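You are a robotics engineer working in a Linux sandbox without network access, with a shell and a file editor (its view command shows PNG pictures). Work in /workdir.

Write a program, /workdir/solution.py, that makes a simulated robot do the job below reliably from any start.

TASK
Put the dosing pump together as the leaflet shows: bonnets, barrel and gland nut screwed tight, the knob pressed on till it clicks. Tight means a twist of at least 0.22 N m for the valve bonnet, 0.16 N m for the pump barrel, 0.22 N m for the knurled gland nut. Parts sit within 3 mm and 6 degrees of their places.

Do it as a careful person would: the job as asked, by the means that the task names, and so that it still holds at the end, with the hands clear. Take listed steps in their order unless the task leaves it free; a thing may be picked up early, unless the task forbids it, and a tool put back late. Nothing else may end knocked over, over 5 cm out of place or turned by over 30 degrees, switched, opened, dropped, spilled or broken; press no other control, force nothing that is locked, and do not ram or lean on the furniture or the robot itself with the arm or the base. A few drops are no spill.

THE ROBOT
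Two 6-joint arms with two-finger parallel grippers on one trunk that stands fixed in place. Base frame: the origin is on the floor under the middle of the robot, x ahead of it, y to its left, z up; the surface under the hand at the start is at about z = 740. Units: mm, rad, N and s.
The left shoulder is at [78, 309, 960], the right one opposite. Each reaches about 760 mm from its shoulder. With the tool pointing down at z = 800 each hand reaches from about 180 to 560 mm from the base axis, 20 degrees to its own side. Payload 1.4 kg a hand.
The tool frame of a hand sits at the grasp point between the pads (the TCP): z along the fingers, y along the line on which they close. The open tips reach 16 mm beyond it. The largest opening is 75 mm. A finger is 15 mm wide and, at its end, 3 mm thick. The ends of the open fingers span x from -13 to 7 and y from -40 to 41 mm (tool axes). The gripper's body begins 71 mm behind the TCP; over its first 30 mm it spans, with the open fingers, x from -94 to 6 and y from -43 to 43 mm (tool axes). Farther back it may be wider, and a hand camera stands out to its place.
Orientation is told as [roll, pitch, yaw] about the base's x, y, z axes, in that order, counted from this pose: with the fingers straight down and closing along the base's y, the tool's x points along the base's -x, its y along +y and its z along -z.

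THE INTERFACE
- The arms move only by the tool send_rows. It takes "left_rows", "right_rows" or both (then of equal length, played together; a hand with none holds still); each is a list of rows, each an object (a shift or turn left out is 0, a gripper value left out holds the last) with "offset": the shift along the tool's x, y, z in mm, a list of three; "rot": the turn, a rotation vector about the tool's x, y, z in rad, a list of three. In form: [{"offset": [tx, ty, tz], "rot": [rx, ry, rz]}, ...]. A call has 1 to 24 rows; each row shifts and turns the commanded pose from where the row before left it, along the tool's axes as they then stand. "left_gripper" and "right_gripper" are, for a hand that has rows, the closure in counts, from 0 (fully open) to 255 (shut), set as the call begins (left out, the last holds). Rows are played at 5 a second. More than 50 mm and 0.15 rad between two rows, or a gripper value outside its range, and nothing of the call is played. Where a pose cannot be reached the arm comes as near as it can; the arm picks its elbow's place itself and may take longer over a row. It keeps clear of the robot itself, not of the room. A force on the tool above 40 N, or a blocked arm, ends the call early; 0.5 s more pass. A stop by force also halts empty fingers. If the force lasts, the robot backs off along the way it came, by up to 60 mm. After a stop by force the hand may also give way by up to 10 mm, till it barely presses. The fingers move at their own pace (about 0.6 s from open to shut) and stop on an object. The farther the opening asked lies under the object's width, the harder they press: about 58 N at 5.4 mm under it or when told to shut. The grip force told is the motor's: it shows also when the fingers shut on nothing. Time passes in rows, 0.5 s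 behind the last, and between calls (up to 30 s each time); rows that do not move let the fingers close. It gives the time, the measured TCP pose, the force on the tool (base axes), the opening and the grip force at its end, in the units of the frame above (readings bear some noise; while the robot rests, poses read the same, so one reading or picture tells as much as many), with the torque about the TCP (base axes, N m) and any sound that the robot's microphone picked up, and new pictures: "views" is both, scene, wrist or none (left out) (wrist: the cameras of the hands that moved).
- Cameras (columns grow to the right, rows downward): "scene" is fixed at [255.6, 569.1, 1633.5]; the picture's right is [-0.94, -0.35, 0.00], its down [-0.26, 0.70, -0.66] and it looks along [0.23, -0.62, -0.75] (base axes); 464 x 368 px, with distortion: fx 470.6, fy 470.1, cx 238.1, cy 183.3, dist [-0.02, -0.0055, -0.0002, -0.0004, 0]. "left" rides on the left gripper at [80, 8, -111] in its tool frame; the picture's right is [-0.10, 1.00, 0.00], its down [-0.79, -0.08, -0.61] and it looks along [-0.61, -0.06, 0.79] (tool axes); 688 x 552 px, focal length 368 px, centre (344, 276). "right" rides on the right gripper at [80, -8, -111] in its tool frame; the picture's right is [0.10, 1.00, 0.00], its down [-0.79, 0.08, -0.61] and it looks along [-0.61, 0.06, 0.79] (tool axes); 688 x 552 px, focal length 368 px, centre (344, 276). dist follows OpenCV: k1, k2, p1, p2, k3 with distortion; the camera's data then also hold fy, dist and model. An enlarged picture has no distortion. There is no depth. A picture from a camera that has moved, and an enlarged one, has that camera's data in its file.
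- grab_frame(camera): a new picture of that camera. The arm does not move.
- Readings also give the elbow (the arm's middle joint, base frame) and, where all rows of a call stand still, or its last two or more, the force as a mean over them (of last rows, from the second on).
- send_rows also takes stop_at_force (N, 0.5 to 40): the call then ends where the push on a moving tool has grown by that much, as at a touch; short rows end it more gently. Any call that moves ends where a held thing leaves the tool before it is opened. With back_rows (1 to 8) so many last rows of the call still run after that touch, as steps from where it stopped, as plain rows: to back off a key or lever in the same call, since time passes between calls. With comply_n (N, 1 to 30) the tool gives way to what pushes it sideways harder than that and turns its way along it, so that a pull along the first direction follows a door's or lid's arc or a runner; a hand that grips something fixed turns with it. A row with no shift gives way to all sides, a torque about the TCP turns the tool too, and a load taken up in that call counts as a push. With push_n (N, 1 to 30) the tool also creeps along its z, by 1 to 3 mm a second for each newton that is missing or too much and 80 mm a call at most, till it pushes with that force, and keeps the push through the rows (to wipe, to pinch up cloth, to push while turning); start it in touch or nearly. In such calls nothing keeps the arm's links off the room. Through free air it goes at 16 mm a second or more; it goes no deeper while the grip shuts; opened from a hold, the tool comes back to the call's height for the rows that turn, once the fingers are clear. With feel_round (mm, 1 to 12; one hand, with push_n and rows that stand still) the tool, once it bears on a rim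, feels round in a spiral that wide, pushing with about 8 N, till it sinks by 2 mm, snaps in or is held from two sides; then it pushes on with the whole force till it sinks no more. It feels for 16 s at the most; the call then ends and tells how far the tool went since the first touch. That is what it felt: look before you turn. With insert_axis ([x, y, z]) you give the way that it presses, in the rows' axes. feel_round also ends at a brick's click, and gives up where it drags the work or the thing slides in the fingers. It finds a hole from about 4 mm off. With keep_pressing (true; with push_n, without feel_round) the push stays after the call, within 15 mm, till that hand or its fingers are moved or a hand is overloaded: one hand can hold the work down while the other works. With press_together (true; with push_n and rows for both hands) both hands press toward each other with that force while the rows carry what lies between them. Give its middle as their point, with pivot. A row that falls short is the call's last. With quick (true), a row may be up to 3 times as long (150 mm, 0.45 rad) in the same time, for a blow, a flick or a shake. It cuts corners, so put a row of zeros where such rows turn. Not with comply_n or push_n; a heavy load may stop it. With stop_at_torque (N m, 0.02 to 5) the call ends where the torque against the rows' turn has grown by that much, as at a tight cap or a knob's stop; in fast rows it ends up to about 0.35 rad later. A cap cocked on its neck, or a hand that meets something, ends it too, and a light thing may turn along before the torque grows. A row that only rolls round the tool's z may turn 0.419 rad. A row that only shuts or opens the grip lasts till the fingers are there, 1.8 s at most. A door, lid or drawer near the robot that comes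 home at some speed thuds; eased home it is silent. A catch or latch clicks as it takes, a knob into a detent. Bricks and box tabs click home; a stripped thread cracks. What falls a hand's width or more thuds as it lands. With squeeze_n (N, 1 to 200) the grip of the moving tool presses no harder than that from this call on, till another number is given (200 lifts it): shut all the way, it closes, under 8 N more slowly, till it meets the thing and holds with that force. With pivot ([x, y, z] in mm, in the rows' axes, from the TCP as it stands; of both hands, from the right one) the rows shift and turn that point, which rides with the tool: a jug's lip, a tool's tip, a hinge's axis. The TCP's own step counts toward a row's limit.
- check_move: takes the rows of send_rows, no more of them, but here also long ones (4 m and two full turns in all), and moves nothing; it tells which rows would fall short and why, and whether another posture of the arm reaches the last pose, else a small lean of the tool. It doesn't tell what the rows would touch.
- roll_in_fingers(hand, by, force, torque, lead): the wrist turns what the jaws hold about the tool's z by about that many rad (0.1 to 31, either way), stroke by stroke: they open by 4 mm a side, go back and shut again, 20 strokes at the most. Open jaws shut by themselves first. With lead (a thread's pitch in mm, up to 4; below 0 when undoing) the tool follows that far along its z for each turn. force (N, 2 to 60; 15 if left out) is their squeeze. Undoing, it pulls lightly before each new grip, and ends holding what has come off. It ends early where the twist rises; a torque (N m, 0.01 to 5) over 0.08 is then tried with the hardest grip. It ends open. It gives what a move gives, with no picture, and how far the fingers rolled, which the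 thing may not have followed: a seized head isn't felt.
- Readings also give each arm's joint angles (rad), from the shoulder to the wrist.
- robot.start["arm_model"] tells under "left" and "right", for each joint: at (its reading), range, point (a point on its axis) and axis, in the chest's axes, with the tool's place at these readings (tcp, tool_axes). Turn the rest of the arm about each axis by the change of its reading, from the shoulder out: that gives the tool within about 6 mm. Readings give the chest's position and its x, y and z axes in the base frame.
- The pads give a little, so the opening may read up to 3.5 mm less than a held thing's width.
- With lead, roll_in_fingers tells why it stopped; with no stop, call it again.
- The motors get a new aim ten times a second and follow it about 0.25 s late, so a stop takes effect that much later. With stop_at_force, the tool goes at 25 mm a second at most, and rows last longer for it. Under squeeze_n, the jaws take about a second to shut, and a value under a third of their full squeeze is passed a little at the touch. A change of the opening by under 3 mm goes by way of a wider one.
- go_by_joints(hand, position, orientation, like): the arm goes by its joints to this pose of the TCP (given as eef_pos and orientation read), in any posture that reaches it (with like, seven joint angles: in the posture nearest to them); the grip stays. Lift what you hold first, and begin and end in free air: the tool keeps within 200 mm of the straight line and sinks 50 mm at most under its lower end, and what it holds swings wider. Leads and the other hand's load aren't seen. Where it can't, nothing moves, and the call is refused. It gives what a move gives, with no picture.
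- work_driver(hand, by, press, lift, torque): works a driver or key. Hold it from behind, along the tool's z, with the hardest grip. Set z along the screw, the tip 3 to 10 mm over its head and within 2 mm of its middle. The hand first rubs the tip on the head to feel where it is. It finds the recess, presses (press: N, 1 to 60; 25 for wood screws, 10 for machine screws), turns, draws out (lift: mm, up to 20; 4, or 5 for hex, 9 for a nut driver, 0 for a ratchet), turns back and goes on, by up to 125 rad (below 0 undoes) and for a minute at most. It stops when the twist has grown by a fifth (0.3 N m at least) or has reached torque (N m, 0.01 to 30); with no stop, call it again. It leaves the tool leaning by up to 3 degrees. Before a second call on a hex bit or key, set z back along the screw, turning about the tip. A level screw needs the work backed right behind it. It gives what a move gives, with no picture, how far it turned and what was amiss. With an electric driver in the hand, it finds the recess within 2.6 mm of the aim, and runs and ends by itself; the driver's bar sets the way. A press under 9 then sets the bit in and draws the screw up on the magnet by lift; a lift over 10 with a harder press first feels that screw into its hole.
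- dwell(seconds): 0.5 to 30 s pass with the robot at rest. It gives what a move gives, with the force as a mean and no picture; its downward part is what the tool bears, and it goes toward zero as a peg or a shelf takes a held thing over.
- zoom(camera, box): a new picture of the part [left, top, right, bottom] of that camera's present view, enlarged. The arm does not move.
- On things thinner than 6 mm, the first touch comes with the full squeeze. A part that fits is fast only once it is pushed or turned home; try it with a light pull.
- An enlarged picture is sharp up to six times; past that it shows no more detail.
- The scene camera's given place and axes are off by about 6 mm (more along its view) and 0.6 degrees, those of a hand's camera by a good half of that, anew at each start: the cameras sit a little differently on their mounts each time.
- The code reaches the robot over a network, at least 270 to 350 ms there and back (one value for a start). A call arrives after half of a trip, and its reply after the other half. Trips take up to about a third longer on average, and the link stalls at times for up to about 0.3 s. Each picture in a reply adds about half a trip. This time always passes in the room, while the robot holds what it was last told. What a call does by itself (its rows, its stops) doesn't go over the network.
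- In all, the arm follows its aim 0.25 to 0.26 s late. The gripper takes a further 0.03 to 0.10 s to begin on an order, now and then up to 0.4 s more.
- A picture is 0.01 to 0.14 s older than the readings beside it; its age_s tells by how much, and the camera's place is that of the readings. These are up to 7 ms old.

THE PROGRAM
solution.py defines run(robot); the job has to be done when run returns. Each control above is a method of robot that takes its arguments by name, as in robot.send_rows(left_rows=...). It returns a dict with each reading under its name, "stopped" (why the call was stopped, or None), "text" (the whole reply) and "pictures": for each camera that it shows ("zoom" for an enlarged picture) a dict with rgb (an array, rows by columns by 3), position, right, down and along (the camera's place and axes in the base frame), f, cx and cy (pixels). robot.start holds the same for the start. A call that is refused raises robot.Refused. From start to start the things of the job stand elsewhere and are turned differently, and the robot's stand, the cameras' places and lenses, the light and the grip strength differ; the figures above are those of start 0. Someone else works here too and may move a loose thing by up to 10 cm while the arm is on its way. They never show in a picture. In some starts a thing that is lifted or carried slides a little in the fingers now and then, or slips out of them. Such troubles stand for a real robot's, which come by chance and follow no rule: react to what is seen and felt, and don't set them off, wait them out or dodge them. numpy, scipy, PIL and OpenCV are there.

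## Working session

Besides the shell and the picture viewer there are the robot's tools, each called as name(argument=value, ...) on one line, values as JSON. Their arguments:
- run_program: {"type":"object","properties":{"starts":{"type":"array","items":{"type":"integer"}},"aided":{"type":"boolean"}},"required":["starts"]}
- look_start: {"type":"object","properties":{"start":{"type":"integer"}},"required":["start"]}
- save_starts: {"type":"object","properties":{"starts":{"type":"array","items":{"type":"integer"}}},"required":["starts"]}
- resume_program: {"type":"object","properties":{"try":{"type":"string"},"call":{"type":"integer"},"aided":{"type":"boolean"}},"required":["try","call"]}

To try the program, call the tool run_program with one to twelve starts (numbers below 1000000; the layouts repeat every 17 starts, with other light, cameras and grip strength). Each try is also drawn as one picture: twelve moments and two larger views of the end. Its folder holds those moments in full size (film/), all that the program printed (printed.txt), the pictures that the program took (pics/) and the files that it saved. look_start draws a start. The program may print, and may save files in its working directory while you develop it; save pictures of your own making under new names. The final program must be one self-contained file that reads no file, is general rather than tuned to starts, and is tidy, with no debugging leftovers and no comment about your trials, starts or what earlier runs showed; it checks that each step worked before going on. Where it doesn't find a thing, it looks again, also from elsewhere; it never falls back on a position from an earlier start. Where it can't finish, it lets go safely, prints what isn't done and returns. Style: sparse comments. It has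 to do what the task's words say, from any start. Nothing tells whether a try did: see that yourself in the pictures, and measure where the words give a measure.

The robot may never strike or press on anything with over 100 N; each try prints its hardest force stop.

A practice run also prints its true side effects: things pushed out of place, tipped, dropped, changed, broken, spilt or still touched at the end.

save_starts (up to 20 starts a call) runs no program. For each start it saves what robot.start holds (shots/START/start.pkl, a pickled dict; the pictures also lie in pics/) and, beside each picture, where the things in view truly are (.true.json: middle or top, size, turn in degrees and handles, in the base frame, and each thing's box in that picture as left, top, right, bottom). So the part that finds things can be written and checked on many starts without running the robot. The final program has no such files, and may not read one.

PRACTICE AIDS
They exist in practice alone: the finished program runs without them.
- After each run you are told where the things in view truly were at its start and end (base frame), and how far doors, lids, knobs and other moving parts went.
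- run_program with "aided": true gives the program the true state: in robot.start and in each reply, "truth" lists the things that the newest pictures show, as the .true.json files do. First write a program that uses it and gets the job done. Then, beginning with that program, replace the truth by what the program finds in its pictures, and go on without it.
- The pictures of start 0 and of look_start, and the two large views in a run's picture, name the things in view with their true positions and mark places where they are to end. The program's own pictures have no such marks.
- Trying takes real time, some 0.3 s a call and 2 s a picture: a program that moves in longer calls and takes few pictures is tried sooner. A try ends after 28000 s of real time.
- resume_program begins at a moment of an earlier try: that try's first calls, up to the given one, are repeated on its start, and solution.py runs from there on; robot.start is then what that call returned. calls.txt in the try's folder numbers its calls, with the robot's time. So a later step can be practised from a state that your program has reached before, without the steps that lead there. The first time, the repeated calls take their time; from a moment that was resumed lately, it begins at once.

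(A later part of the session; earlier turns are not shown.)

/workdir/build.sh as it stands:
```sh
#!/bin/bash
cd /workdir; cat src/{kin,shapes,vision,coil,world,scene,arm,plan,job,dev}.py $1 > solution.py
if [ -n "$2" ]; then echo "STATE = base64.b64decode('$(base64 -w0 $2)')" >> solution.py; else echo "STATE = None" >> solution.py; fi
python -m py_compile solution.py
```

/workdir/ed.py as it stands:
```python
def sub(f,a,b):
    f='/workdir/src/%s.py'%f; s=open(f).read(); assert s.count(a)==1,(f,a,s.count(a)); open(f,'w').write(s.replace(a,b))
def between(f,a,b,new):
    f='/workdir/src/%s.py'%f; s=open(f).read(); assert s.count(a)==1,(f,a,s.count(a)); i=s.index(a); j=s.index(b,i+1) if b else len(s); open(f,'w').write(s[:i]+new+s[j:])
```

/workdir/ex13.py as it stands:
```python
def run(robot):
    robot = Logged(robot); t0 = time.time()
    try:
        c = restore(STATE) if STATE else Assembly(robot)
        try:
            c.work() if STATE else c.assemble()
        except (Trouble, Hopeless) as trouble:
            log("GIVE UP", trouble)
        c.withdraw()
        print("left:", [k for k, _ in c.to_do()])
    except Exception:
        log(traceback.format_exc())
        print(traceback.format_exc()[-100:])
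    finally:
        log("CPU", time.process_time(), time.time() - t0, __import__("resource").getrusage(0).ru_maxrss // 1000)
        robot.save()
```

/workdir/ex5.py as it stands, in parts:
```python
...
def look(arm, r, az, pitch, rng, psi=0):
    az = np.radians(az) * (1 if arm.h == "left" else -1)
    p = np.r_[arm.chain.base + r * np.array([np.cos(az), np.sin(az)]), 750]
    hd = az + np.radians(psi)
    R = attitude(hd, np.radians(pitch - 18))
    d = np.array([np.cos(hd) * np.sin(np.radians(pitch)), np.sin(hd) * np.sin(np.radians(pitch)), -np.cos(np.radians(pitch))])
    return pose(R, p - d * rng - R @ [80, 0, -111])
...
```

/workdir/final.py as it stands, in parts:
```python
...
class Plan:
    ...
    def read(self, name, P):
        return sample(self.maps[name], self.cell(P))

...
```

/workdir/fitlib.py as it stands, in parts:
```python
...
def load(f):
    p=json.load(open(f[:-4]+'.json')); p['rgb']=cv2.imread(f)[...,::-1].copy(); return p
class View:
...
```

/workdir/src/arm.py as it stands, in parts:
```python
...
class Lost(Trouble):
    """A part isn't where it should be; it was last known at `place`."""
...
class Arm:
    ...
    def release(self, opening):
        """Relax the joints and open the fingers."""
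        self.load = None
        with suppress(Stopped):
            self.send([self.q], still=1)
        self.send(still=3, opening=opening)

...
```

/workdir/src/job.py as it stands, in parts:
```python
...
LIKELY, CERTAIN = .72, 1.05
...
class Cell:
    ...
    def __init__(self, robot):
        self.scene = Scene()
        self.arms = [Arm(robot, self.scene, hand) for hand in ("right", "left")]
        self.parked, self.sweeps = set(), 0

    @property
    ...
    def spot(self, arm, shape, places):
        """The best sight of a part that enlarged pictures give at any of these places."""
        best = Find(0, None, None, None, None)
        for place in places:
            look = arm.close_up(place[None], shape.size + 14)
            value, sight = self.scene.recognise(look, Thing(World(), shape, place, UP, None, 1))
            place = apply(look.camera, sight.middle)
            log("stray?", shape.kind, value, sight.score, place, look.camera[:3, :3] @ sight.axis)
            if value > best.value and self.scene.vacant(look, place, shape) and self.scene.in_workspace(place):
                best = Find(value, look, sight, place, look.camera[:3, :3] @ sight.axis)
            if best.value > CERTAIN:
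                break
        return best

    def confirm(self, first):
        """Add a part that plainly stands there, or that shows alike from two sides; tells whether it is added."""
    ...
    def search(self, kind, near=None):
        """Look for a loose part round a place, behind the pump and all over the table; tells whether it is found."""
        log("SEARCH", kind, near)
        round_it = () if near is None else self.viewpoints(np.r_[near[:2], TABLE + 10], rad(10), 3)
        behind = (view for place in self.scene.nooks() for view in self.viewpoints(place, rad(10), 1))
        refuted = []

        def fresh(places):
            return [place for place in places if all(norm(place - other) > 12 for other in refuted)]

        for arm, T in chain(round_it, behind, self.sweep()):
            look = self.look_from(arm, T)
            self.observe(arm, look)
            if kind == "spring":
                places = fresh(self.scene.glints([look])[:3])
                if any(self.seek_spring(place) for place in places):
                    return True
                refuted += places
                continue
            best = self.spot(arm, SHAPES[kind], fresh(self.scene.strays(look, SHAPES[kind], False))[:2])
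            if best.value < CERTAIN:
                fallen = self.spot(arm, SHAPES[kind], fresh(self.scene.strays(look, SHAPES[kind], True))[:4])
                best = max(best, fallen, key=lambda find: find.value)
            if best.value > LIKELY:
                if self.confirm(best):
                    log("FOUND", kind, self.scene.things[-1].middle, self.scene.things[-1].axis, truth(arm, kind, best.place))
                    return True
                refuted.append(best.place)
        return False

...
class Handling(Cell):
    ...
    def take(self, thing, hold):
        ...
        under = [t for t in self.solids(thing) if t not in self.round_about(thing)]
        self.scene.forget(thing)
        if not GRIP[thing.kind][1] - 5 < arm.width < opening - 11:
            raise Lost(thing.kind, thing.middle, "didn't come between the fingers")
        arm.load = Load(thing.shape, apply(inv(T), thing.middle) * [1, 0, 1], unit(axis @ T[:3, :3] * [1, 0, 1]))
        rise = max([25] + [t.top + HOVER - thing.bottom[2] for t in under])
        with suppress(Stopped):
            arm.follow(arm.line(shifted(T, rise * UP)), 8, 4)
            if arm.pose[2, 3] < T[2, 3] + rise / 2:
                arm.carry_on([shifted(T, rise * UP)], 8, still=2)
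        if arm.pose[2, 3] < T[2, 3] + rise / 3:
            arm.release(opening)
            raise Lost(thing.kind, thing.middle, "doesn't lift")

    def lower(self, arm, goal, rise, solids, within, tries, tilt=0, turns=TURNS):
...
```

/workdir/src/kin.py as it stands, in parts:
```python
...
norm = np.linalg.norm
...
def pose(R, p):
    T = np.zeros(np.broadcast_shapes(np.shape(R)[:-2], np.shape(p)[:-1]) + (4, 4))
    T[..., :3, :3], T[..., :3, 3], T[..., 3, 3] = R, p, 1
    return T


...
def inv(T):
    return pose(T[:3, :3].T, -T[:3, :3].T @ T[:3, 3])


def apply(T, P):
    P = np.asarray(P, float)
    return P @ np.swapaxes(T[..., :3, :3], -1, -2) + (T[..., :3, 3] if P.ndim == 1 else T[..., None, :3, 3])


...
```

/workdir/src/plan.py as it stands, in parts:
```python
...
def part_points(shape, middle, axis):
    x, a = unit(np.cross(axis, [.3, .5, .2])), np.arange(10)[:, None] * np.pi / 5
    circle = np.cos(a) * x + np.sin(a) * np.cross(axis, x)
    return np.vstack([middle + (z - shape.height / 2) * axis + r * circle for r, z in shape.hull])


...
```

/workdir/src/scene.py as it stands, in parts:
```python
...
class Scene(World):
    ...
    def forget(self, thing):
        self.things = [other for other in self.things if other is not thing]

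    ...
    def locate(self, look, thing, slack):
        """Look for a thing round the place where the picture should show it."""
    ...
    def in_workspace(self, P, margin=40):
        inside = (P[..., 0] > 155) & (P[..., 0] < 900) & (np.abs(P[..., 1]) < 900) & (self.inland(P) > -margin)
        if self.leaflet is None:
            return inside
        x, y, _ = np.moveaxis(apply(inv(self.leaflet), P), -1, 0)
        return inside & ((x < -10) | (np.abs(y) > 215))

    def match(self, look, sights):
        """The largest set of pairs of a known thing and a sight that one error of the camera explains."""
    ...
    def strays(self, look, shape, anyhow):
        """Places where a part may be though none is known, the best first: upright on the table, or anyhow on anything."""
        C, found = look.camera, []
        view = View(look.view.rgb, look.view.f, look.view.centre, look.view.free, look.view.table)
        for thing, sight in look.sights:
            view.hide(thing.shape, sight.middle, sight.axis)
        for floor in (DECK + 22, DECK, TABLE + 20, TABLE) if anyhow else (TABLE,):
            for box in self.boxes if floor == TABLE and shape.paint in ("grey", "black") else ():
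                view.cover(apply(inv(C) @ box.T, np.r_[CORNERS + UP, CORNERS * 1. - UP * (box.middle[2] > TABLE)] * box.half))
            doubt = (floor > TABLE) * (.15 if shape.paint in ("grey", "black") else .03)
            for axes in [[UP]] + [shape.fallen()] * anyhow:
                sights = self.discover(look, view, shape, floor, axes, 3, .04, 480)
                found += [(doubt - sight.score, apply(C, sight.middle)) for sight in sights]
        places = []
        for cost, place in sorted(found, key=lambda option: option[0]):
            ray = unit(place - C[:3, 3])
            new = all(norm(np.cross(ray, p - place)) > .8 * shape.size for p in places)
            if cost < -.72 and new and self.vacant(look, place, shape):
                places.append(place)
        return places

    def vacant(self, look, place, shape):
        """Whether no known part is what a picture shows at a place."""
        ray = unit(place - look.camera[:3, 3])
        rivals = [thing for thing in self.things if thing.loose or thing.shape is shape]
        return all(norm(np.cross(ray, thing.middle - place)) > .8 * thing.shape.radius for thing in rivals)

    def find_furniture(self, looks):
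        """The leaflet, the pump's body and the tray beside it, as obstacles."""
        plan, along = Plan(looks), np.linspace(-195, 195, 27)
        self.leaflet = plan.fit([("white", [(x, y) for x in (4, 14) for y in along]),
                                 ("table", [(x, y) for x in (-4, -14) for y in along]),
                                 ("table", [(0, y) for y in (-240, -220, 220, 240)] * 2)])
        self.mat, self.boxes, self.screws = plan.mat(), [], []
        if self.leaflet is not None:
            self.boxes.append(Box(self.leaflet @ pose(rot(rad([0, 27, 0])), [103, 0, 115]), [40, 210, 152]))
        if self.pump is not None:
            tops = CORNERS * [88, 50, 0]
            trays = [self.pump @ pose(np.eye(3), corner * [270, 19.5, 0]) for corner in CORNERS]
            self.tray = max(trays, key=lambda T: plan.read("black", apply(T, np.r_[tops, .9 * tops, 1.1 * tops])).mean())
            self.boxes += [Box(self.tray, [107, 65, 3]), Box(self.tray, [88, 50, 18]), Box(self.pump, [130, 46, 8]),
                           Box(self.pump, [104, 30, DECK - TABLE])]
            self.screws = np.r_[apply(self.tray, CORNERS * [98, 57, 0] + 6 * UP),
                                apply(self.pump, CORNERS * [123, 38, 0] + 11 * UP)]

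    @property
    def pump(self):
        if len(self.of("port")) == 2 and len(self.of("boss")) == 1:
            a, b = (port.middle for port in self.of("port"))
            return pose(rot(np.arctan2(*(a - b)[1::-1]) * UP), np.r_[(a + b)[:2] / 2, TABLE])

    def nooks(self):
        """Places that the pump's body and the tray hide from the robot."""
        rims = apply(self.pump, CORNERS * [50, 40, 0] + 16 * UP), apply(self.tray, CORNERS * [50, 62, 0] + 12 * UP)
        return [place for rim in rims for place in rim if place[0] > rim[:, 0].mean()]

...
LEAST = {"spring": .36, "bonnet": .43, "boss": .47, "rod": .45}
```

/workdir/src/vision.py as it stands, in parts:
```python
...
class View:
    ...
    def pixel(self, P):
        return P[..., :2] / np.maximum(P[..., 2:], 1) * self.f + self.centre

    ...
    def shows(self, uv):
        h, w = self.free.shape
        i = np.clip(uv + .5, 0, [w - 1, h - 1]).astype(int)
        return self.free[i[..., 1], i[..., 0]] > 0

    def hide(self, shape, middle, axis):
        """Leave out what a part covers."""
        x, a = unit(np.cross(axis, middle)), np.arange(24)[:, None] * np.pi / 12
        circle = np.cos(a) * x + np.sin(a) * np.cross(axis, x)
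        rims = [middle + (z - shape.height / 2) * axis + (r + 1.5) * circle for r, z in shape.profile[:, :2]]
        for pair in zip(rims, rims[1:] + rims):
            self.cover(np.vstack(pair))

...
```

```bash
cd /workdir && export OMP_NUM_THREADS=1 && cat > e15.py <<'E'
from ed import *
sub('scene','''    def find_furniture(self, looks):''','''    def belied(self, look, sight):
        """Whether a known thing shows where this metal part would hide it: the pump has edges much like theirs."""
        view, T = look.view.copy(), inv(look.camera)
        view.hide(*sight[:3])
        for thing in self.things if sight.shape.paint == "grey" else ():
            uv = view.pixel(apply(T, part_points(thing.shape, thing.middle, thing.axis)))
            behind = norm(apply(T, thing.middle)) > norm(sight.middle) - 35
            if behind and np.mean(look.view.shows(uv) & ~view.shows(uv)) > .4:
                other = self.locate(look, thing, 3)
                log("    belied?", thing.kind, np.mean(look.view.shows(uv) & ~view.shows(uv)), other and other.score)
                if other is not None and other.score > LEAST.get(thing.kind, .5):
                    return True
        return False

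    def find_furniture(self, looks):''')
sub('scene','''        C, found = look.camera, []
        view = View(look.view.rgb, look.view.f, look.view.centre, look.view.free, look.view.table)
''','''        C, view, found = look.camera, look.view.copy(), []
''')
sub('vision','''    @property
    @lru_cache(6)
    def smooth(self):''','''    def copy(self):
        return View(self.rgb, self.f, self.centre, self.free, self.table)

    @property
    @lru_cache(6)
    def smooth(self):''')
sub('job','''            if value > best.value and self.scene.vacant(look, place, shape) and self.scene.in_workspace(place):
''','''            possible = self.scene.vacant(look, place, shape) and self.scene.in_workspace(place)
            if value > best.value and possible and not self.scene.belied(look, sight):
''')
sub('job','''        self.parked, self.sweeps = set(), 0
''','''        self.parked, self.sweeps, self.fixtures = set(), 0, []
''')
sub('job','''            if best.value > LIKELY:
                if self.confirm(best):''','''            if best.value > LIKELY and all(norm(best.place - place) > 25 for place in self.fixtures):
                if self.confirm(best):''')
sub('job','''            if arm.pose[2, 3] < T[2, 3] + rise / 2:
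''','''            if arm.pose[2, 3] < T[2, 3] + rise / 2 and norm(arm.reply[arm.hand + "_ft_force"]) < 8:
''')
sub('job','''            arm.release(opening)
            raise Lost(thing.kind, thing.middle, "doesn't lift")''','''            arm.release(opening)
            self.fixtures.append(thing.middle)
            raise Lost(thing.kind, thing.middle, "doesn't lift")''')
E
python e15.py; cat > ex20.py <<'E'
class Probe(Assembly):
    probed = False

    def advance(self, kind, site, regrip):
        if kind == "bonnet" and not self.probed:
            self.probed, self.sweep = True, lambda: ()
            for ghost in ("bonnet",) + ("barrel", "nut")[int(self.scene.pump[1, 3] > 25):][:1]:
                with suppress(Trouble):
                    if self.search(ghost, self.scene.pump[:3, 3] - [40, 0, 0]):
                        log("PHANTOM", ghost)
                        self.scene.forget(self.scene.things[-1])
            del self.sweep
        super().advance(kind, site, regrip)


E
sed 's/Assembly(robot)/Probe(robot)/' ex13.py >> ex20.py; ./build.sh ex20.py; python mk.py; python - <<'E'
import pickle,glob,numpy as np
# force readings after normal lifts
import re
out=[]
for run in glob.glob('/workdir/runs/03[02]_*'):
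    L=pickle.load(open(run+'/log.pkl','rb'))
    idx=[int(l.split()[0]) for l in open(run+'/log.txt') if re.match(r'\d+   shut [\d.]+ [\d.]+$',l.strip())]
    for i in idx:
        n,kw,r=L[i+1]; h='left' if 'left_rows' in kw else 'right'
        if n=='send_rows': out.append((np.linalg.norm(r[h+'_ft_force']),r[h+'_eef_pos'][2]-L[i][2][h+'_eef_pos'][2]))
out=np.array(out); print(len(out),np.percentile(out,[0,5,50,95,100],axis=0))
E
```

```text
undefined set()
unused defs {'run'}
unused globals set()
unused attrs set()
2425 lines; >130: 0 max 128
Traceback (most recent call last):
  File "<stdin>", line 6, in <module>
FileNotFoundError: [Errno 2] No such file or directory: '/workdir/runs/030_start33/log.pkl'
```

```bash
cd /workdir && export OMP_NUM_THREADS=1 && python - <<'E'
from ed import *
sub('job','''all(norm(best.place - place) > 25 for place in self.fixtures):''','''sum(norm(best.place - place) < 30 for place in self.fixtures) < 2:''')
E
./build.sh ex20.py; python - <<'E'
import pickle,glob,numpy as np,re
out=[]
for f in glob.glob('/workdir/runs/03[02]_*/log.pkl'):
    L=pickle.load(open(f,'rb'))
    idx=[int(l.split()[0]) for l in open(f[:-3]+'txt') if re.match(r'\d+   shut [\d.]+ [\d.]+$',l.strip())]
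    for i in idx:
        n,kw,r=L[i+1]; h='left' if 'left_rows' in kw else 'right'
        if n=='send_rows': out.append((np.linalg.norm(r[h+'_ft_force']),r[h+'_eef_pos'][2]-L[i][2][h+'_eef_pos'][2]))
out=np.array(out); print(len(out),np.percentile(out,[0,5,50,95,100],axis=0))
E
```

```text
101 [[ 0.41231056  0.        ]
 [ 0.83666003 15.2       ]
 [ 1.84390889 21.3       ]
 [ 4.55192267 24.9       ]
 [ 5.3712196  29.5       ]]
```

run_program(starts=[104,42,48,63], aided=true)

```text
start 104: the program ran to its end; ended at 2043 s after 649 calls; force stops 0; side effects: none; picture: runs/037_start104/film.png
truly, at the start (base frame, mm): valve seat middle [455.0, 15.0, 748.0], turned -21.0 degrees; poppet middle [454.0, 313.0, 755.0], turned -67.0 degrees; valve spring middle [443.0, 357.0, 748.0], turned 119.0 degrees; valve seat middle [384.0, 88.0, 748.0], turned 180.0 degrees; poppet middle [623.0, 455.0, 755.0], turned -175.0 degrees; valve spring middle [411.0, 162.0, 748.0], turned -177.0 degrees; seal ring middle [418.0, -133.0, 744.0], turned 26.0 degrees; piston middle [664.0, -152.0, 792.0], turned 156.0 degrees; guide bush middle [372.0, -7.0, 748.0], turned 168.0 degrees; valve bonnet middle [444.0, 217.0, 775.0], turned 164.0 degrees; valve bonnet middle [680.0, 16.0, 775.0], turned -88.0 degrees; pump barrel middle [601.0, -273.0, 780.0], turned 118.0 degrees; knurled gland nut middle [593.0, -157.0, 752.0], turned 26.0 degrees; rod knob middle [439.0, -61.0, 751.0], turned 4.0 degrees
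truly, at the end (base frame, mm): piston middle [535.0, 50.0, 854.0], turned -179.0 degrees; guide bush middle [535.0, 49.0, 863.0], turned -175.0 degrees; valve bonnet middle [535.0, 128.0, 818.0], turned 148.0 degrees; valve bonnet middle [535.0, -28.0, 818.0], turned -108.0 degrees; pump barrel middle [535.0, 50.0, 823.0], turned 151.0 degrees; knurled gland nut middle [535.0, 50.0, 863.0], turned 40.0 degrees; rod knob middle [535.0, 49.0, 907.0], turned 21.0 degrees
Trying again: the piston fell from the fingers.
left: []

start 42: the program ran to its end; ended at 1684 s after 502 calls; force stops 0; side effects: none; picture: runs/037_start42/film.png
truly, at the start (base frame, mm): valve seat middle [371.0, -62.0, 748.0], turned 82.0 degrees; poppet middle [428.0, -111.0, 755.0], turned -179.0 degrees; valve spring middle [592.0, 32.0, 747.0], turned -90.0 degrees; valve seat middle [384.0, 243.0, 748.0], turned 175.0 degrees; poppet middle [567.0, -123.0, 755.0], turned 2.0 degrees; valve spring middle [330.0, -13.0, 748.0], turned -76.0 degrees; seal ring middle [308.0, -126.0, 744.0], turned 69.0 degrees; piston middle [509.0, -408.0, 792.0], turned -82.0 degrees; guide bush middle [405.0, -321.0, 748.0], turned -83.0 degrees; valve bonnet middle [620.0, 87.0, 775.0], turned 58.0 degrees; valve bonnet middle [616.0, -147.0, 775.0], turned -81.0 degrees; pump barrel middle [296.0, -277.0, 780.0], turned -164.0 degrees; knurled gland nut middle [440.0, -574.0, 752.0], turned 70.0 degrees; rod knob middle [489.0, -342.0, 751.0], turned 132.0 degrees
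truly, at the end (base frame, mm): valve seat middle [485.0, -228.0, 796.0], turned 55.0 degrees; poppet middle [486.0, -228.0, 806.0], turned 6.0 degrees; valve spring middle [487.0, -228.0, 822.0], turned -112.0 degrees; piston middle [485.0, -150.0, 854.0], turned -50.0 degrees; guide bush middle [485.0, -150.0, 863.0], turned -60.0 degrees; valve bonnet middle [485.0, -72.0, 818.0], turned 29.0 degrees; valve bonnet middle [485.0, -228.0, 818.0], turned -90.0 degrees; knurled gland nut middle [485.0, -150.0, 863.0], turned 117.0 degrees; rod knob middle [485.0, -150.0, 907.0], turned 157.0 degrees
left: []

start 48: the program ran to its end; ended at 1699 s after 515 calls; force stops 0; side effects: none; picture: runs/037_start48/film.png
truly, at the start (base frame, mm): valve seat middle [356.0, 237.0, 748.0], turned -20.0 degrees; poppet middle [348.0, 670.0, 755.0], turned 133.0 degrees; valve spring middle [245.0, 342.0, 748.0], turned -8.0 degrees; valve seat middle [438.0, 269.0, 748.0], turned -101.0 degrees; poppet middle [346.0, 472.0, 755.0], turned -30.0 degrees; valve spring middle [351.0, 400.0, 748.0], turned -137.0 degrees; seal ring middle [652.0, 390.0, 744.0], turned 43.0 degrees; piston middle [728.0, 278.0, 792.0], turned -145.0 degrees; guide bush middle [522.0, 509.0, 748.0], turned 64.0 degrees; valve bonnet middle [438.0, 563.0, 775.0], turned 123.0 degrees; valve bonnet middle [281.0, 747.0, 775.0], turned -167.0 degrees; pump barrel middle [502.0, 161.0, 780.0], turned 138.0 degrees; knurled gland nut middle [718.0, 43.0, 752.0], turned -96.0 degrees; rod knob middle [644.0, 197.0, 751.0], turned -83.0 degrees; leaflet middle [596.0, 656.0, 873.0], turned -42.0 degrees
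truly, at the end (base frame, mm): piston middle [449.0, 378.0, 854.0], turned -121.0 degrees; guide bush middle [449.0, 378.0, 863.0], turned 62.0 degrees; valve bonnet middle [504.0, 323.0, 818.0], turned 80.0 degrees; valve bonnet middle [394.0, 433.0, 818.0], turned 144.0 degrees; pump barrel middle [449.0, 378.0, 823.0], turned 167.0 degrees; knurled gland nut middle [449.0, 378.0, 863.0], turned -80.0 degrees; rod knob middle [449.0, 378.0, 907.0], turned -62.0 degrees; leaflet middle [596.0, 656.0, 873.0], turned -42.0 degrees
left: []

start 63: the program ran to its end; ended at 1823 s after 543 calls; force stops 0; side effects: none; picture: runs/037_start63/film.png
truly, at the start (base frame, mm): valve seat middle [308.0, 111.0, 748.0], turned 119.0 degrees; poppet middle [407.0, 145.0, 755.0], turned -107.0 degrees; valve spring middle [423.0, 108.0, 748.0], turned 152.0 degrees; valve seat middle [571.0, -88.0, 748.0], turned -20.0 degrees; poppet middle [544.0, 65.0, 755.0], turned 120.0 degrees; valve spring middle [360.0, 137.0, 748.0], turned 53.0 degrees; seal ring middle [293.0, -154.0, 744.0], turned 105.0 degrees; piston middle [607.0, -152.0, 792.0], turned 168.0 degrees; guide bush middle [632.0, -15.0, 748.0], turned -2.0 degrees; valve bonnet middle [335.0, 331.0, 775.0], turned 136.0 degrees; valve bonnet middle [743.0, 151.0, 775.0], turned -138.0 degrees; pump barrel middle [561.0, -241.0, 780.0], turned 115.0 degrees; knurled gland nut middle [454.0, -225.0, 752.0], turned -111.0 degrees; rod knob middle [543.0, -158.0, 751.0], turned 101.0 degrees
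truly, at the end (base frame, mm): valve seat middle [486.0, -78.0, 796.0], turned -15.0 degrees; poppet middle [486.0, -79.0, 806.0], turned 170.0 degrees; valve spring middle [486.0, -78.0, 822.0], turned 26.0 degrees; seal ring middle [485.0, 0.0, 798.0], turned 68.0 degrees; piston middle [485.0, 0.0, 854.0], turned -172.0 degrees; guide bush middle [485.0, 0.0, 863.0], turned -20.0 degrees; valve bonnet middle [485.0, 78.0, 818.0], turned 92.0 degrees; valve bonnet middle [485.0, -78.0, 818.0], turned 166.0 degrees; pump barrel middle [485.0, 0.0, 823.0], turned 140.0 degrees; knurled gland nut middle [485.0, 0.0, 863.0], turned -95.0 degrees; rod knob middle [485.0, 0.0, 907.0], turned 165.0 degrees
left: []
```

```bash
cd /workdir && ls runs | tail -12 && grep "PHANTOM\|belied\|TROUBLE\|SEARCH\|FOUND\|shielded" runs/037_*/log.txt | cut -c1-220 | head -60
```

```text
032_start54
033_start42
034_start42
035_start101
035_start102
035_start103
035_start104
035_start105
037_start104
037_start42
037_start48
037_start63
runs/037_start104/log.txt:116 SEARCH bonnet [496.27  46.45 740.  ]
runs/037_start104/log.txt:120     belied? boss 0.90 0.67
runs/037_start104/log.txt:122     belied? boss 0.93 0.71
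runs/037_start104/log.txt:124     belied? seat 0.43 0.71
runs/037_start104/log.txt:126 SEARCH nut [496.26  46.46 740.  ]
runs/037_start104/log.txt:135     belied? port 0.64 0.37
runs/037_start104/log.txt:135     belied? seat 0.65 0.79
runs/037_start104/log.txt:139     belied? boss 0.69 0.65
runs/037_start104/log.txt:506 TROUBLE the piston fell from the fingers
runs/037_start104/log.txt:507 SEARCH piston [615.73 -24.3  923.56]
runs/037_start104/log.txt:513 FOUND piston [ 661.94 -153.43  792.11] [0. 0. 1.] [([663.0, -148.0, 792.0], 159.0, 0)]
runs/037_start42/log.txt:126 SEARCH bonnet [ 446.01 -145.38  740.  ]
runs/037_start42/log.txt:132     belied? boss 1.00 0.66
runs/037_start42/log.txt:135     belied? spring 0.60 0.25
runs/037_start42/log.txt:137     belied? port 0.76 0.35
runs/037_start42/log.txt:137     belied? seat 0.85 0.66
runs/037_start42/log.txt:143 SEARCH barrel [ 445.96 -145.38  740.  ]
runs/037_start42/log.txt:149     belied? boss 0.97 0.66
runs/037_start42/log.txt:152     belied? boss 0.93 0.70
runs/037_start48/log.txt:23 SEARCH poppet None
runs/037_start48/log.txt:27 FOUND poppet [349.56 668.73 755.06] [0. 0. 1.] [([348.0, 670.0, 755.0], 133.0, 0)]
runs/037_start48/log.txt:117 SEARCH bonnet [407.82 374.6  740.  ]
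runs/037_start48/log.txt:120     belied? port 0.43 0.35
runs/037_start48/log.txt:122     belied? port 0.43 0.29
runs/037_start48/log.txt:122 FOUND bonnet [358.69 410.7  773.41] [-0.65 -0.68 -0.35] [([438.0, 563.0, 775.0], 123.0, 0)]
runs/037_start48/log.txt:122 PHANTOM bonnet
runs/037_start48/log.txt:122 SEARCH nut [407.69 374.59 740.  ]
runs/037_start48/log.txt:131     belied? port 0.97 0.33
runs/037_start48/log.txt:131     belied? seat 0.87 0.75
runs/037_start48/log.txt:133     belied? port 0.74 0.35
runs/037_start48/log.txt:133     belied? seat 0.52 0.72
runs/037_start48/log.txt:140 FOUND nut [427.19 419.36 802.59] [0.71 0.7  0.09] [([718.0, 43.0, 752.0], -96.0, 0)]
runs/037_start48/log.txt:140 PHANTOM nut
runs/037_start63/log.txt:124 SEARCH bonnet [438.54   3.73 740.  ]
runs/037_start63/log.txt:126     belied? port 0.96 0.28
runs/037_start63/log.txt:126     belied? seat 1.00 0.76
runs/037_start63/log.txt:128     belied? boss 0.43 0.64
runs/037_start63/log.txt:133     belied? boss 0.66 0.67
runs/037_start63/log.txt:137     belied? poppet 0.43 0.50
runs/037_start63/log.txt:146     belied? port 0.99 0.30
runs/037_start63/log.txt:146     belied? seat 1.00 0.73
runs/037_start63/log.txt:146 SEARCH barrel [438.47   3.74 740.  ]
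runs/037_start63/log.txt:151     belied? boss 0.93 0.69
runs/037_start63/log.txt:154     belied? boss 1.00 0.62
```

```bash
cd /workdir && python mk.py && cp final.py solution.py && cp final.py bak/final2.py && rm -rf bak/src_final2 && cp -r src bak/src_final2 && wc -l solution.py && python -c "import ast;ast.parse(open('solution.py').read())" && diff bak/final1.py solution.py
```

```text
undefined set()
unused defs {'run'}
unused globals set()
unused attrs set()
2425 lines; >130: 0 max 128
2425 solution.py
294a295,297
>     def copy(self):
>         return View(self.rgb, self.f, self.centre, self.free, self.table)
> 
924a928,931
>     def inland(self, P):
>         """How far places lie within the mat's edge."""
>         return -sample(self.mat, Plan.cell(P)) if self.mat is not None and P.size else P[..., 0] - 155
> 
926,928c933
<         inside = (P[..., 0] > 155) & (P[..., 0] < 900) & (np.abs(P[..., 1]) < 900)
<         if self.mat is not None and P.size:
<             inside &= sample(self.mat, Plan.cell(P)) < margin
---
>         inside = (P[..., 0] > 155) & (P[..., 0] < 900) & (np.abs(P[..., 1]) < 900) & (self.inland(P) > -margin)
1044,1045c1049
<         C, found = look.camera, []
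<         view = View(look.view.rgb, look.view.f, look.view.centre, look.view.free, look.view.table)
---
>         C, view, found = look.camera, look.view.copy(), []
1068a1073,1085
>     def belied(self, look, sight):
>         """Whether a known thing shows where this metal part would hide it: the pump has edges much like theirs."""
>         view, T = look.view.copy(), inv(look.camera)
>         view.hide(*sight[:3])
>         for thing in self.things if sight.shape.paint == "grey" else ():
>             uv = view.pixel(apply(T, part_points(thing.shape, thing.middle, thing.axis)))
>             behind = norm(apply(T, thing.middle)) > norm(sight.middle) - 35
>             if behind and np.mean(look.view.shows(uv) & ~view.shows(uv)) > .4:
>                 other = self.locate(look, thing, 3)
>                 if other is not None and other.score > LEAST.get(thing.kind, .5):
>                     return True
>         return False
> 
1623c1640
<         self.parked, self.sweeps = set(), 0
---
>         self.parked, self.sweeps, self.fixtures = set(), 0, []
1728c1745,1746
<             if value > best.value and self.scene.vacant(look, place, shape) and self.scene.in_workspace(place):
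---
>             possible = self.scene.vacant(look, place, shape) and self.scene.in_workspace(place)
>             if value > best.value and possible and not self.scene.belied(look, sight):
1775c1793
<             if best.value > LIKELY:
---
>             if best.value > LIKELY and sum(norm(best.place - place) < 30 for place in self.fixtures) < 2:
1872c1890
< SPOTS = np.array([[x, y, TABLE] for x in range(220, 460, 15) for y in range(-420, 421, 15)])
---
> SPOTS = np.array([[x, y, TABLE] for x in range(220, 570, 15) for y in range(-420, 421, 15)])
1942c1960
<         """Places on the mat with room round them, those in front of the pump first."""
---
>         """Places with room round them that aren't behind the pump, those far from the table's edge first."""
1944,1946c1962,1965
<         value = np.minimum(room, 55) - .1 * norm(SPOTS - [310, self.scene.pump[1, 3] / 2, TABLE], axis=1)
<         fit = (room > 22) & self.scene.in_workspace(SPOTS, -20)
<         return SPOTS[peaks(SPOTS, np.where(fit, value, -np.inf), 70, 6, -np.inf)]
---
>         inland, (x, y, _) = self.scene.inland(SPOTS), self.scene.pump[:3, 3]
>         value = np.minimum(room, 50) + .5 * np.minimum(inland, 150) - .1 * norm(SPOTS - [310, y / 2, TABLE], axis=1)
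>         fit = (room > 22) & (inland > 20) & (SPOTS[:, 0] < x + 30)
>         return SPOTS[peaks(SPOTS, np.where(fit, value, -np.inf), 60, 9, -np.inf)]
1960c1979
<                 yield cost + extra, hold, middle, tilt, turns
---
>                 yield cost + extra + 4 * ramp(self.scene.inland(spot), 150, 20) ** 2, hold, middle, tilt, turns
1995c2014
<             if arm.pose[2, 3] < T[2, 3] + rise / 2:
---
>             if arm.pose[2, 3] < T[2, 3] + rise / 2 and norm(arm.reply[arm.hand + "_ft_force"]) < 8:
1998a2018
>             self.fixtures.append(thing.middle)
```

run_program(starts=[106,107,108,109,110])

```text
start 106: the program ran to its end; ended at 1676 s after 518 calls; force stops 0; side effects: none; picture: runs/038_start106/film.png
truly, at the start (base frame, mm): valve seat middle [587.0, 241.0, 748.0], turned -125.0 degrees; poppet middle [399.0, 437.0, 755.0], turned -154.0 degrees; valve spring middle [424.0, 592.0, 748.0], turned 82.0 degrees; valve seat middle [358.0, 181.0, 748.0], turned 55.0 degrees; poppet middle [620.0, 576.0, 755.0], turned -49.0 degrees; valve spring middle [398.0, 553.0, 748.0], turned 41.0 degrees; seal ring middle [603.0, 48.0, 744.0], turned -168.0 degrees; piston middle [679.0, -21.0, 792.0], turned -167.0 degrees; guide bush middle [438.0, -55.0, 748.0], turned 163.0 degrees; valve bonnet middle [616.0, 367.0, 775.0], turned 90.0 degrees; valve bonnet middle [306.0, 114.0, 775.0], turned 171.0 degrees; pump barrel middle [516.0, 57.0, 780.0], turned 56.0 degrees; knurled gland nut middle [623.0, -118.0, 752.0], turned 122.0 degrees; rod knob middle [324.0, 347.0, 751.0], turned -46.0 degrees
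truly, at the end (base frame, mm): piston middle [485.0, 250.0, 854.0], turned -123.0 degrees; guide bush middle [485.0, 251.0, 863.0], turned -169.0 degrees; valve bonnet middle [485.0, 328.0, 818.0], turned 89.0 degrees; valve bonnet middle [485.0, 172.0, 818.0], turned -176.0 degrees; pump barrel middle [485.0, 250.0, 823.0], turned 76.0 degrees; knurled gland nut middle [485.0, 250.0, 863.0], turned 160.0 degrees; rod knob middle [484.0, 250.0, 907.0], turned -76.0 degrees
Trying again: the nut fell from the fingers.
The pump is assembled.

start 107: the program ran to its end; ended at 1584 s after 480 calls; force stops 0; side effects: none; picture: runs/038_start107/film.png
truly, at the start (base frame, mm): valve seat middle [388.0, 175.0, 748.0], turned -176.0 degrees; poppet middle [642.0, 262.0, 755.0], turned 171.0 degrees; valve spring middle [501.0, 495.0, 748.0], turned 136.0 degrees; valve seat middle [353.0, 256.0, 748.0], turned -85.0 degrees; poppet middle [409.0, 104.0, 755.0], turned 44.0 degrees; valve spring middle [619.0, 216.0, 748.0], turned -110.0 degrees; seal ring middle [609.0, 94.0, 744.0], turned -166.0 degrees; piston middle [658.0, -99.0, 792.0], turned -110.0 degrees; guide bush middle [341.0, -132.0, 748.0], turned -4.0 degrees; valve bonnet middle [395.0, 389.0, 775.0], turned -81.0 degrees; valve bonnet middle [400.0, 496.0, 775.0], turned -45.0 degrees; pump barrel middle [607.0, -296.0, 780.0], turned -71.0 degrees; knurled gland nut middle [506.0, -109.0, 752.0], turned -96.0 degrees; rod knob middle [360.0, -61.0, 751.0], turned -131.0 degrees
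truly, at the end (base frame, mm): poppet middle [486.0, 21.0, 806.0], turned 41.0 degrees; valve spring middle [486.0, 21.0, 822.0], turned -137.0 degrees; piston middle [485.0, 100.0, 854.0], turned -77.0 degrees; guide bush middle [485.0, 100.0, 863.0], turned 27.0 degrees; valve bonnet middle [485.0, 22.0, 818.0], turned -136.0 degrees; valve bonnet middle [485.0, 178.0, 818.0], turned -100.0 degrees; pump barrel middle [485.0, 100.0, 823.0], turned -30.0 degrees; knurled gland nut middle [485.0, 100.0, 863.0], turned -86.0 degrees; rod knob middle [485.0, 101.0, 907.0], turned -105.0 degrees
The pump is assembled.

start 108: the program ran to its end; ended at 1639 s after 502 calls; force stops 0; side effects: none; picture: runs/038_start108/film.png
truly, at the start (base frame, mm): valve seat middle [457.0, 105.0, 748.0], turned -117.0 degrees; poppet middle [339.0, -53.0, 755.0], turned -100.0 degrees; valve spring middle [301.0, 52.0, 748.0], turned -16.0 degrees; valve seat middle [571.0, 47.0, 748.0], turned -77.0 degrees; poppet middle [484.0, 215.0, 755.0], turned 109.0 degrees; seal ring middle [351.0, -139.0, 744.0], turned 159.0 degrees; piston middle [740.0, -149.0, 792.0], turned -171.0 degrees; guide bush middle [505.0, 144.0, 748.0], turned -78.0 degrees; valve bonnet middle [400.0, 380.0, 775.0], turned -105.0 degrees; valve bonnet middle [395.0, 271.0, 775.0], turned 164.0 degrees; pump barrel middle [435.0, -72.0, 780.0], turned 96.0 degrees; knurled gland nut middle [633.0, -89.0, 752.0], turned 18.0 degrees; rod knob middle [487.0, -171.0, 751.0], turned 175.0 degrees; leaflet middle [691.0, 249.0, 873.0], turned -43.0 degrees
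truly, at the end (base frame, mm): piston middle [449.0, 25.0, 854.0], turned -171.0 degrees; guide bush middle [449.0, 24.0, 863.0], turned -94.0 degrees; valve bonnet middle [504.0, -30.0, 818.0], turned -163.0 degrees; valve bonnet middle [394.0, 80.0, 818.0], turned 126.0 degrees; pump barrel middle [449.0, 25.0, 823.0], turned 105.0 degrees; knurled gland nut middle [449.0, 25.0, 863.0], turned 29.0 degrees; rod knob middle [448.0, 25.0, 907.0], turned -161.0 degrees
Trying again: the seat was moved.
The pump is assembled.

start 109: the program ran to its end; ended at 1703 s after 540 calls; force stops 0; side effects: none; picture: runs/038_start109/film.png
truly, at the start (base frame, mm): valve seat middle [673.0, 303.0, 748.0], turned -1.0 degrees; poppet middle [369.0, 159.0, 755.0], turned 132.0 degrees; valve spring middle [311.0, 177.0, 748.0], turned -74.0 degrees; valve seat middle [360.0, 390.0, 748.0], turned -100.0 degrees; poppet middle [336.0, 234.0, 755.0], turned 41.0 degrees; valve spring middle [442.0, 101.0, 756.0], turned 104.0 degrees; seal ring middle [424.0, -260.0, 744.0], turned -2.0 degrees; piston middle [576.0, -212.0, 792.0], turned -90.0 degrees; guide bush middle [549.0, -281.0, 748.0], turned 60.0 degrees; valve bonnet middle [348.0, 458.0, 775.0], turned -20.0 degrees; valve bonnet middle [614.0, 214.0, 775.0], turned -177.0 degrees; pump barrel middle [569.0, -106.0, 780.0], turned 108.0 degrees; knurled gland nut middle [352.0, -67.0, 752.0], turned 132.0 degrees; rod knob middle [614.0, -14.0, 751.0], turned -144.0 degrees
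truly, at the end (base frame, mm): valve spring middle [483.0, 177.0, 822.0], turned -57.0 degrees; valve seat middle [485.0, 178.0, 796.0], turned -132.0 degrees; poppet middle [484.0, 177.0, 806.0], turned 41.0 degrees; piston middle [485.0, 99.0, 854.0], turned -51.0 degrees; guide bush middle [485.0, 99.0, 863.0], turned 105.0 degrees; valve bonnet middle [485.0, 178.0, 818.0], turned -73.0 degrees; valve bonnet middle [485.0, 22.0, 818.0], turned 151.0 degrees; pump barrel middle [485.0, 100.0, 823.0], turned 132.0 degrees; knurled gland nut middle [485.0, 100.0, 863.0], turned 150.0 degrees; rod knob middle [485.0, 100.0, 907.0], turned -128.0 degrees
The pump is assembled.

start 110: the program ran to its end; ended at 1511 s after 462 calls; force stops 0; side effects: none; picture: runs/038_start110/film.png
truly, at the start (base frame, mm): valve seat middle [371.0, -62.0, 748.0], turned 82.0 degrees; poppet middle [428.0, -111.0, 755.0], turned -179.0 degrees; valve spring middle [592.0, 32.0, 747.0], turned -90.0 degrees; valve seat middle [384.0, 243.0, 748.0], turned 175.0 degrees; poppet middle [567.0, -123.0, 755.0], turned 2.0 degrees; valve spring middle [330.0, -13.0, 748.0], turned -76.0 degrees; seal ring middle [308.0, -126.0, 744.0], turned 69.0 degrees; piston middle [509.0, -408.0, 792.0], turned -82.0 degrees; guide bush middle [405.0, -321.0, 748.0], turned -83.0 degrees; valve bonnet middle [620.0, 87.0, 775.0], turned 58.0 degrees; valve bonnet middle [616.0, -147.0, 775.0], turned -81.0 degrees; pump barrel middle [296.0, -277.0, 780.0], turned -164.0 degrees; knurled gland nut middle [440.0, -574.0, 752.0], turned 70.0 degrees; rod knob middle [489.0, -342.0, 751.0], turned 132.0 degrees
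truly, at the end (base frame, mm): valve spring middle [486.0, -73.0, 822.0], turned 49.0 degrees; piston middle [485.0, -151.0, 854.0], turned -49.0 degrees; guide bush middle [485.0, -151.0, 863.0], turned -60.0 degrees; valve bonnet middle [485.0, -72.0, 818.0], turned 30.0 degrees; valve bonnet middle [485.0, -228.0, 818.0], turned -90.0 degrees; knurled gland nut middle [485.0, -150.0, 863.0], turned 116.0 degrees; rod knob middle [485.0, -151.0, 907.0], turned 157.0 degrees
The pump is assembled.
```

View /workdir/runs/038_start106/film.png

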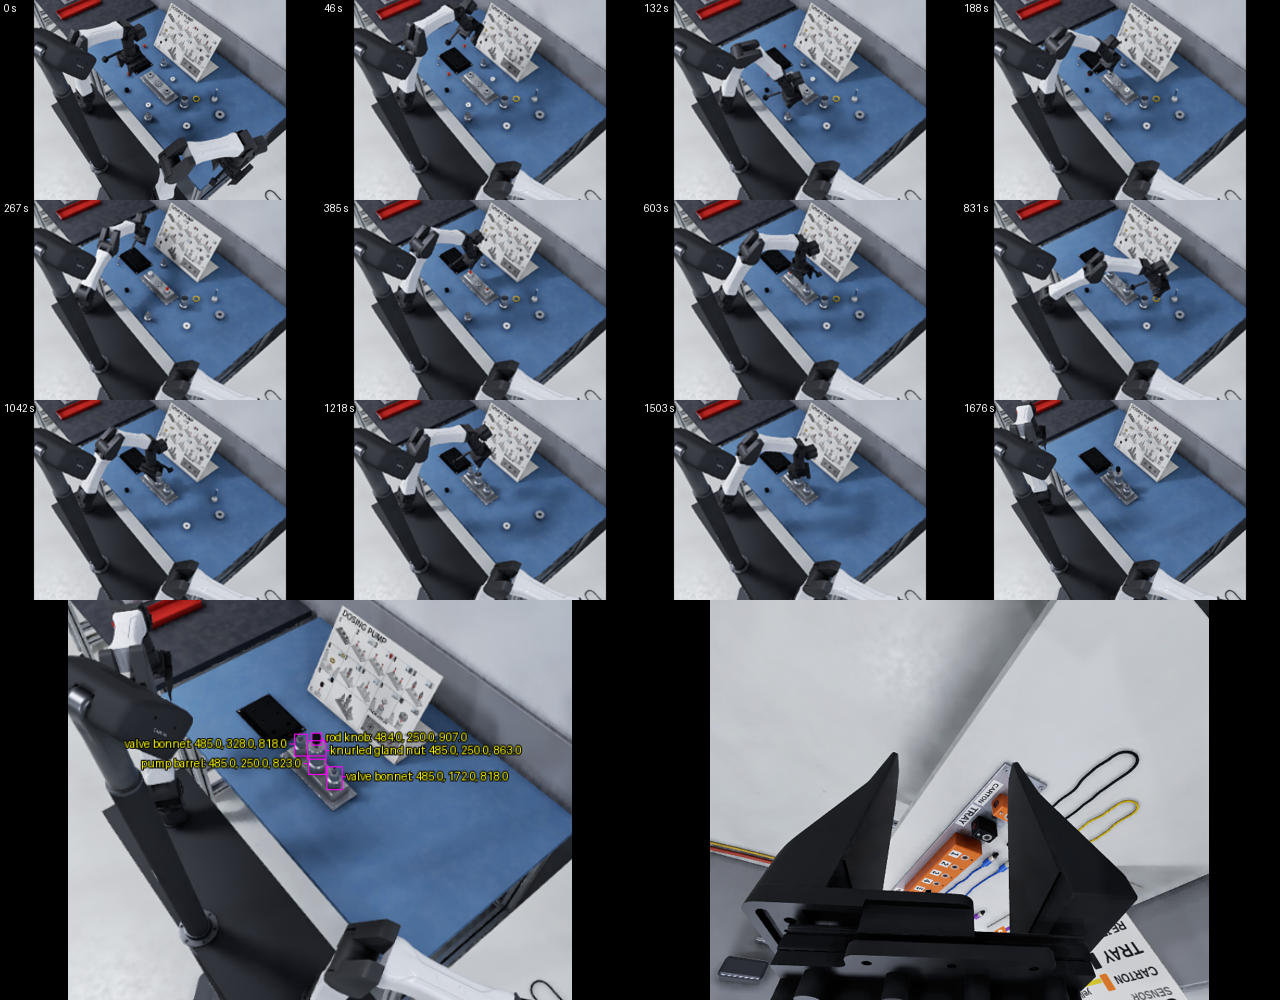

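```bash
cd /workdir && ls runs/038_start106 runs/038_start106/film && grep -n -i "click\|thud\|crack" runs/038_start1*/calls.txt | cut -c1-260 | head -30; head -5 runs/038_start106/calls.txt | cut -c1-300
```

```text
runs/038_start106:
calls.txt
film
film.png
pics
printed.txt
solution.py

runs/038_start106/film:
00_0s.png
01_46s.png
02_132s.png
03_188s.png
04_267s.png
05_385s.png
06_603s.png
07_831s.png
08_1042s.png
09_1218s.png
10_1503s.png
11_1676s.png
1 0.9 s go_by_joints
2 4.8 s send_rows
3 5.8 s go_by_joints
4 9.4 s send_rows
5 9.9 s zoom
```

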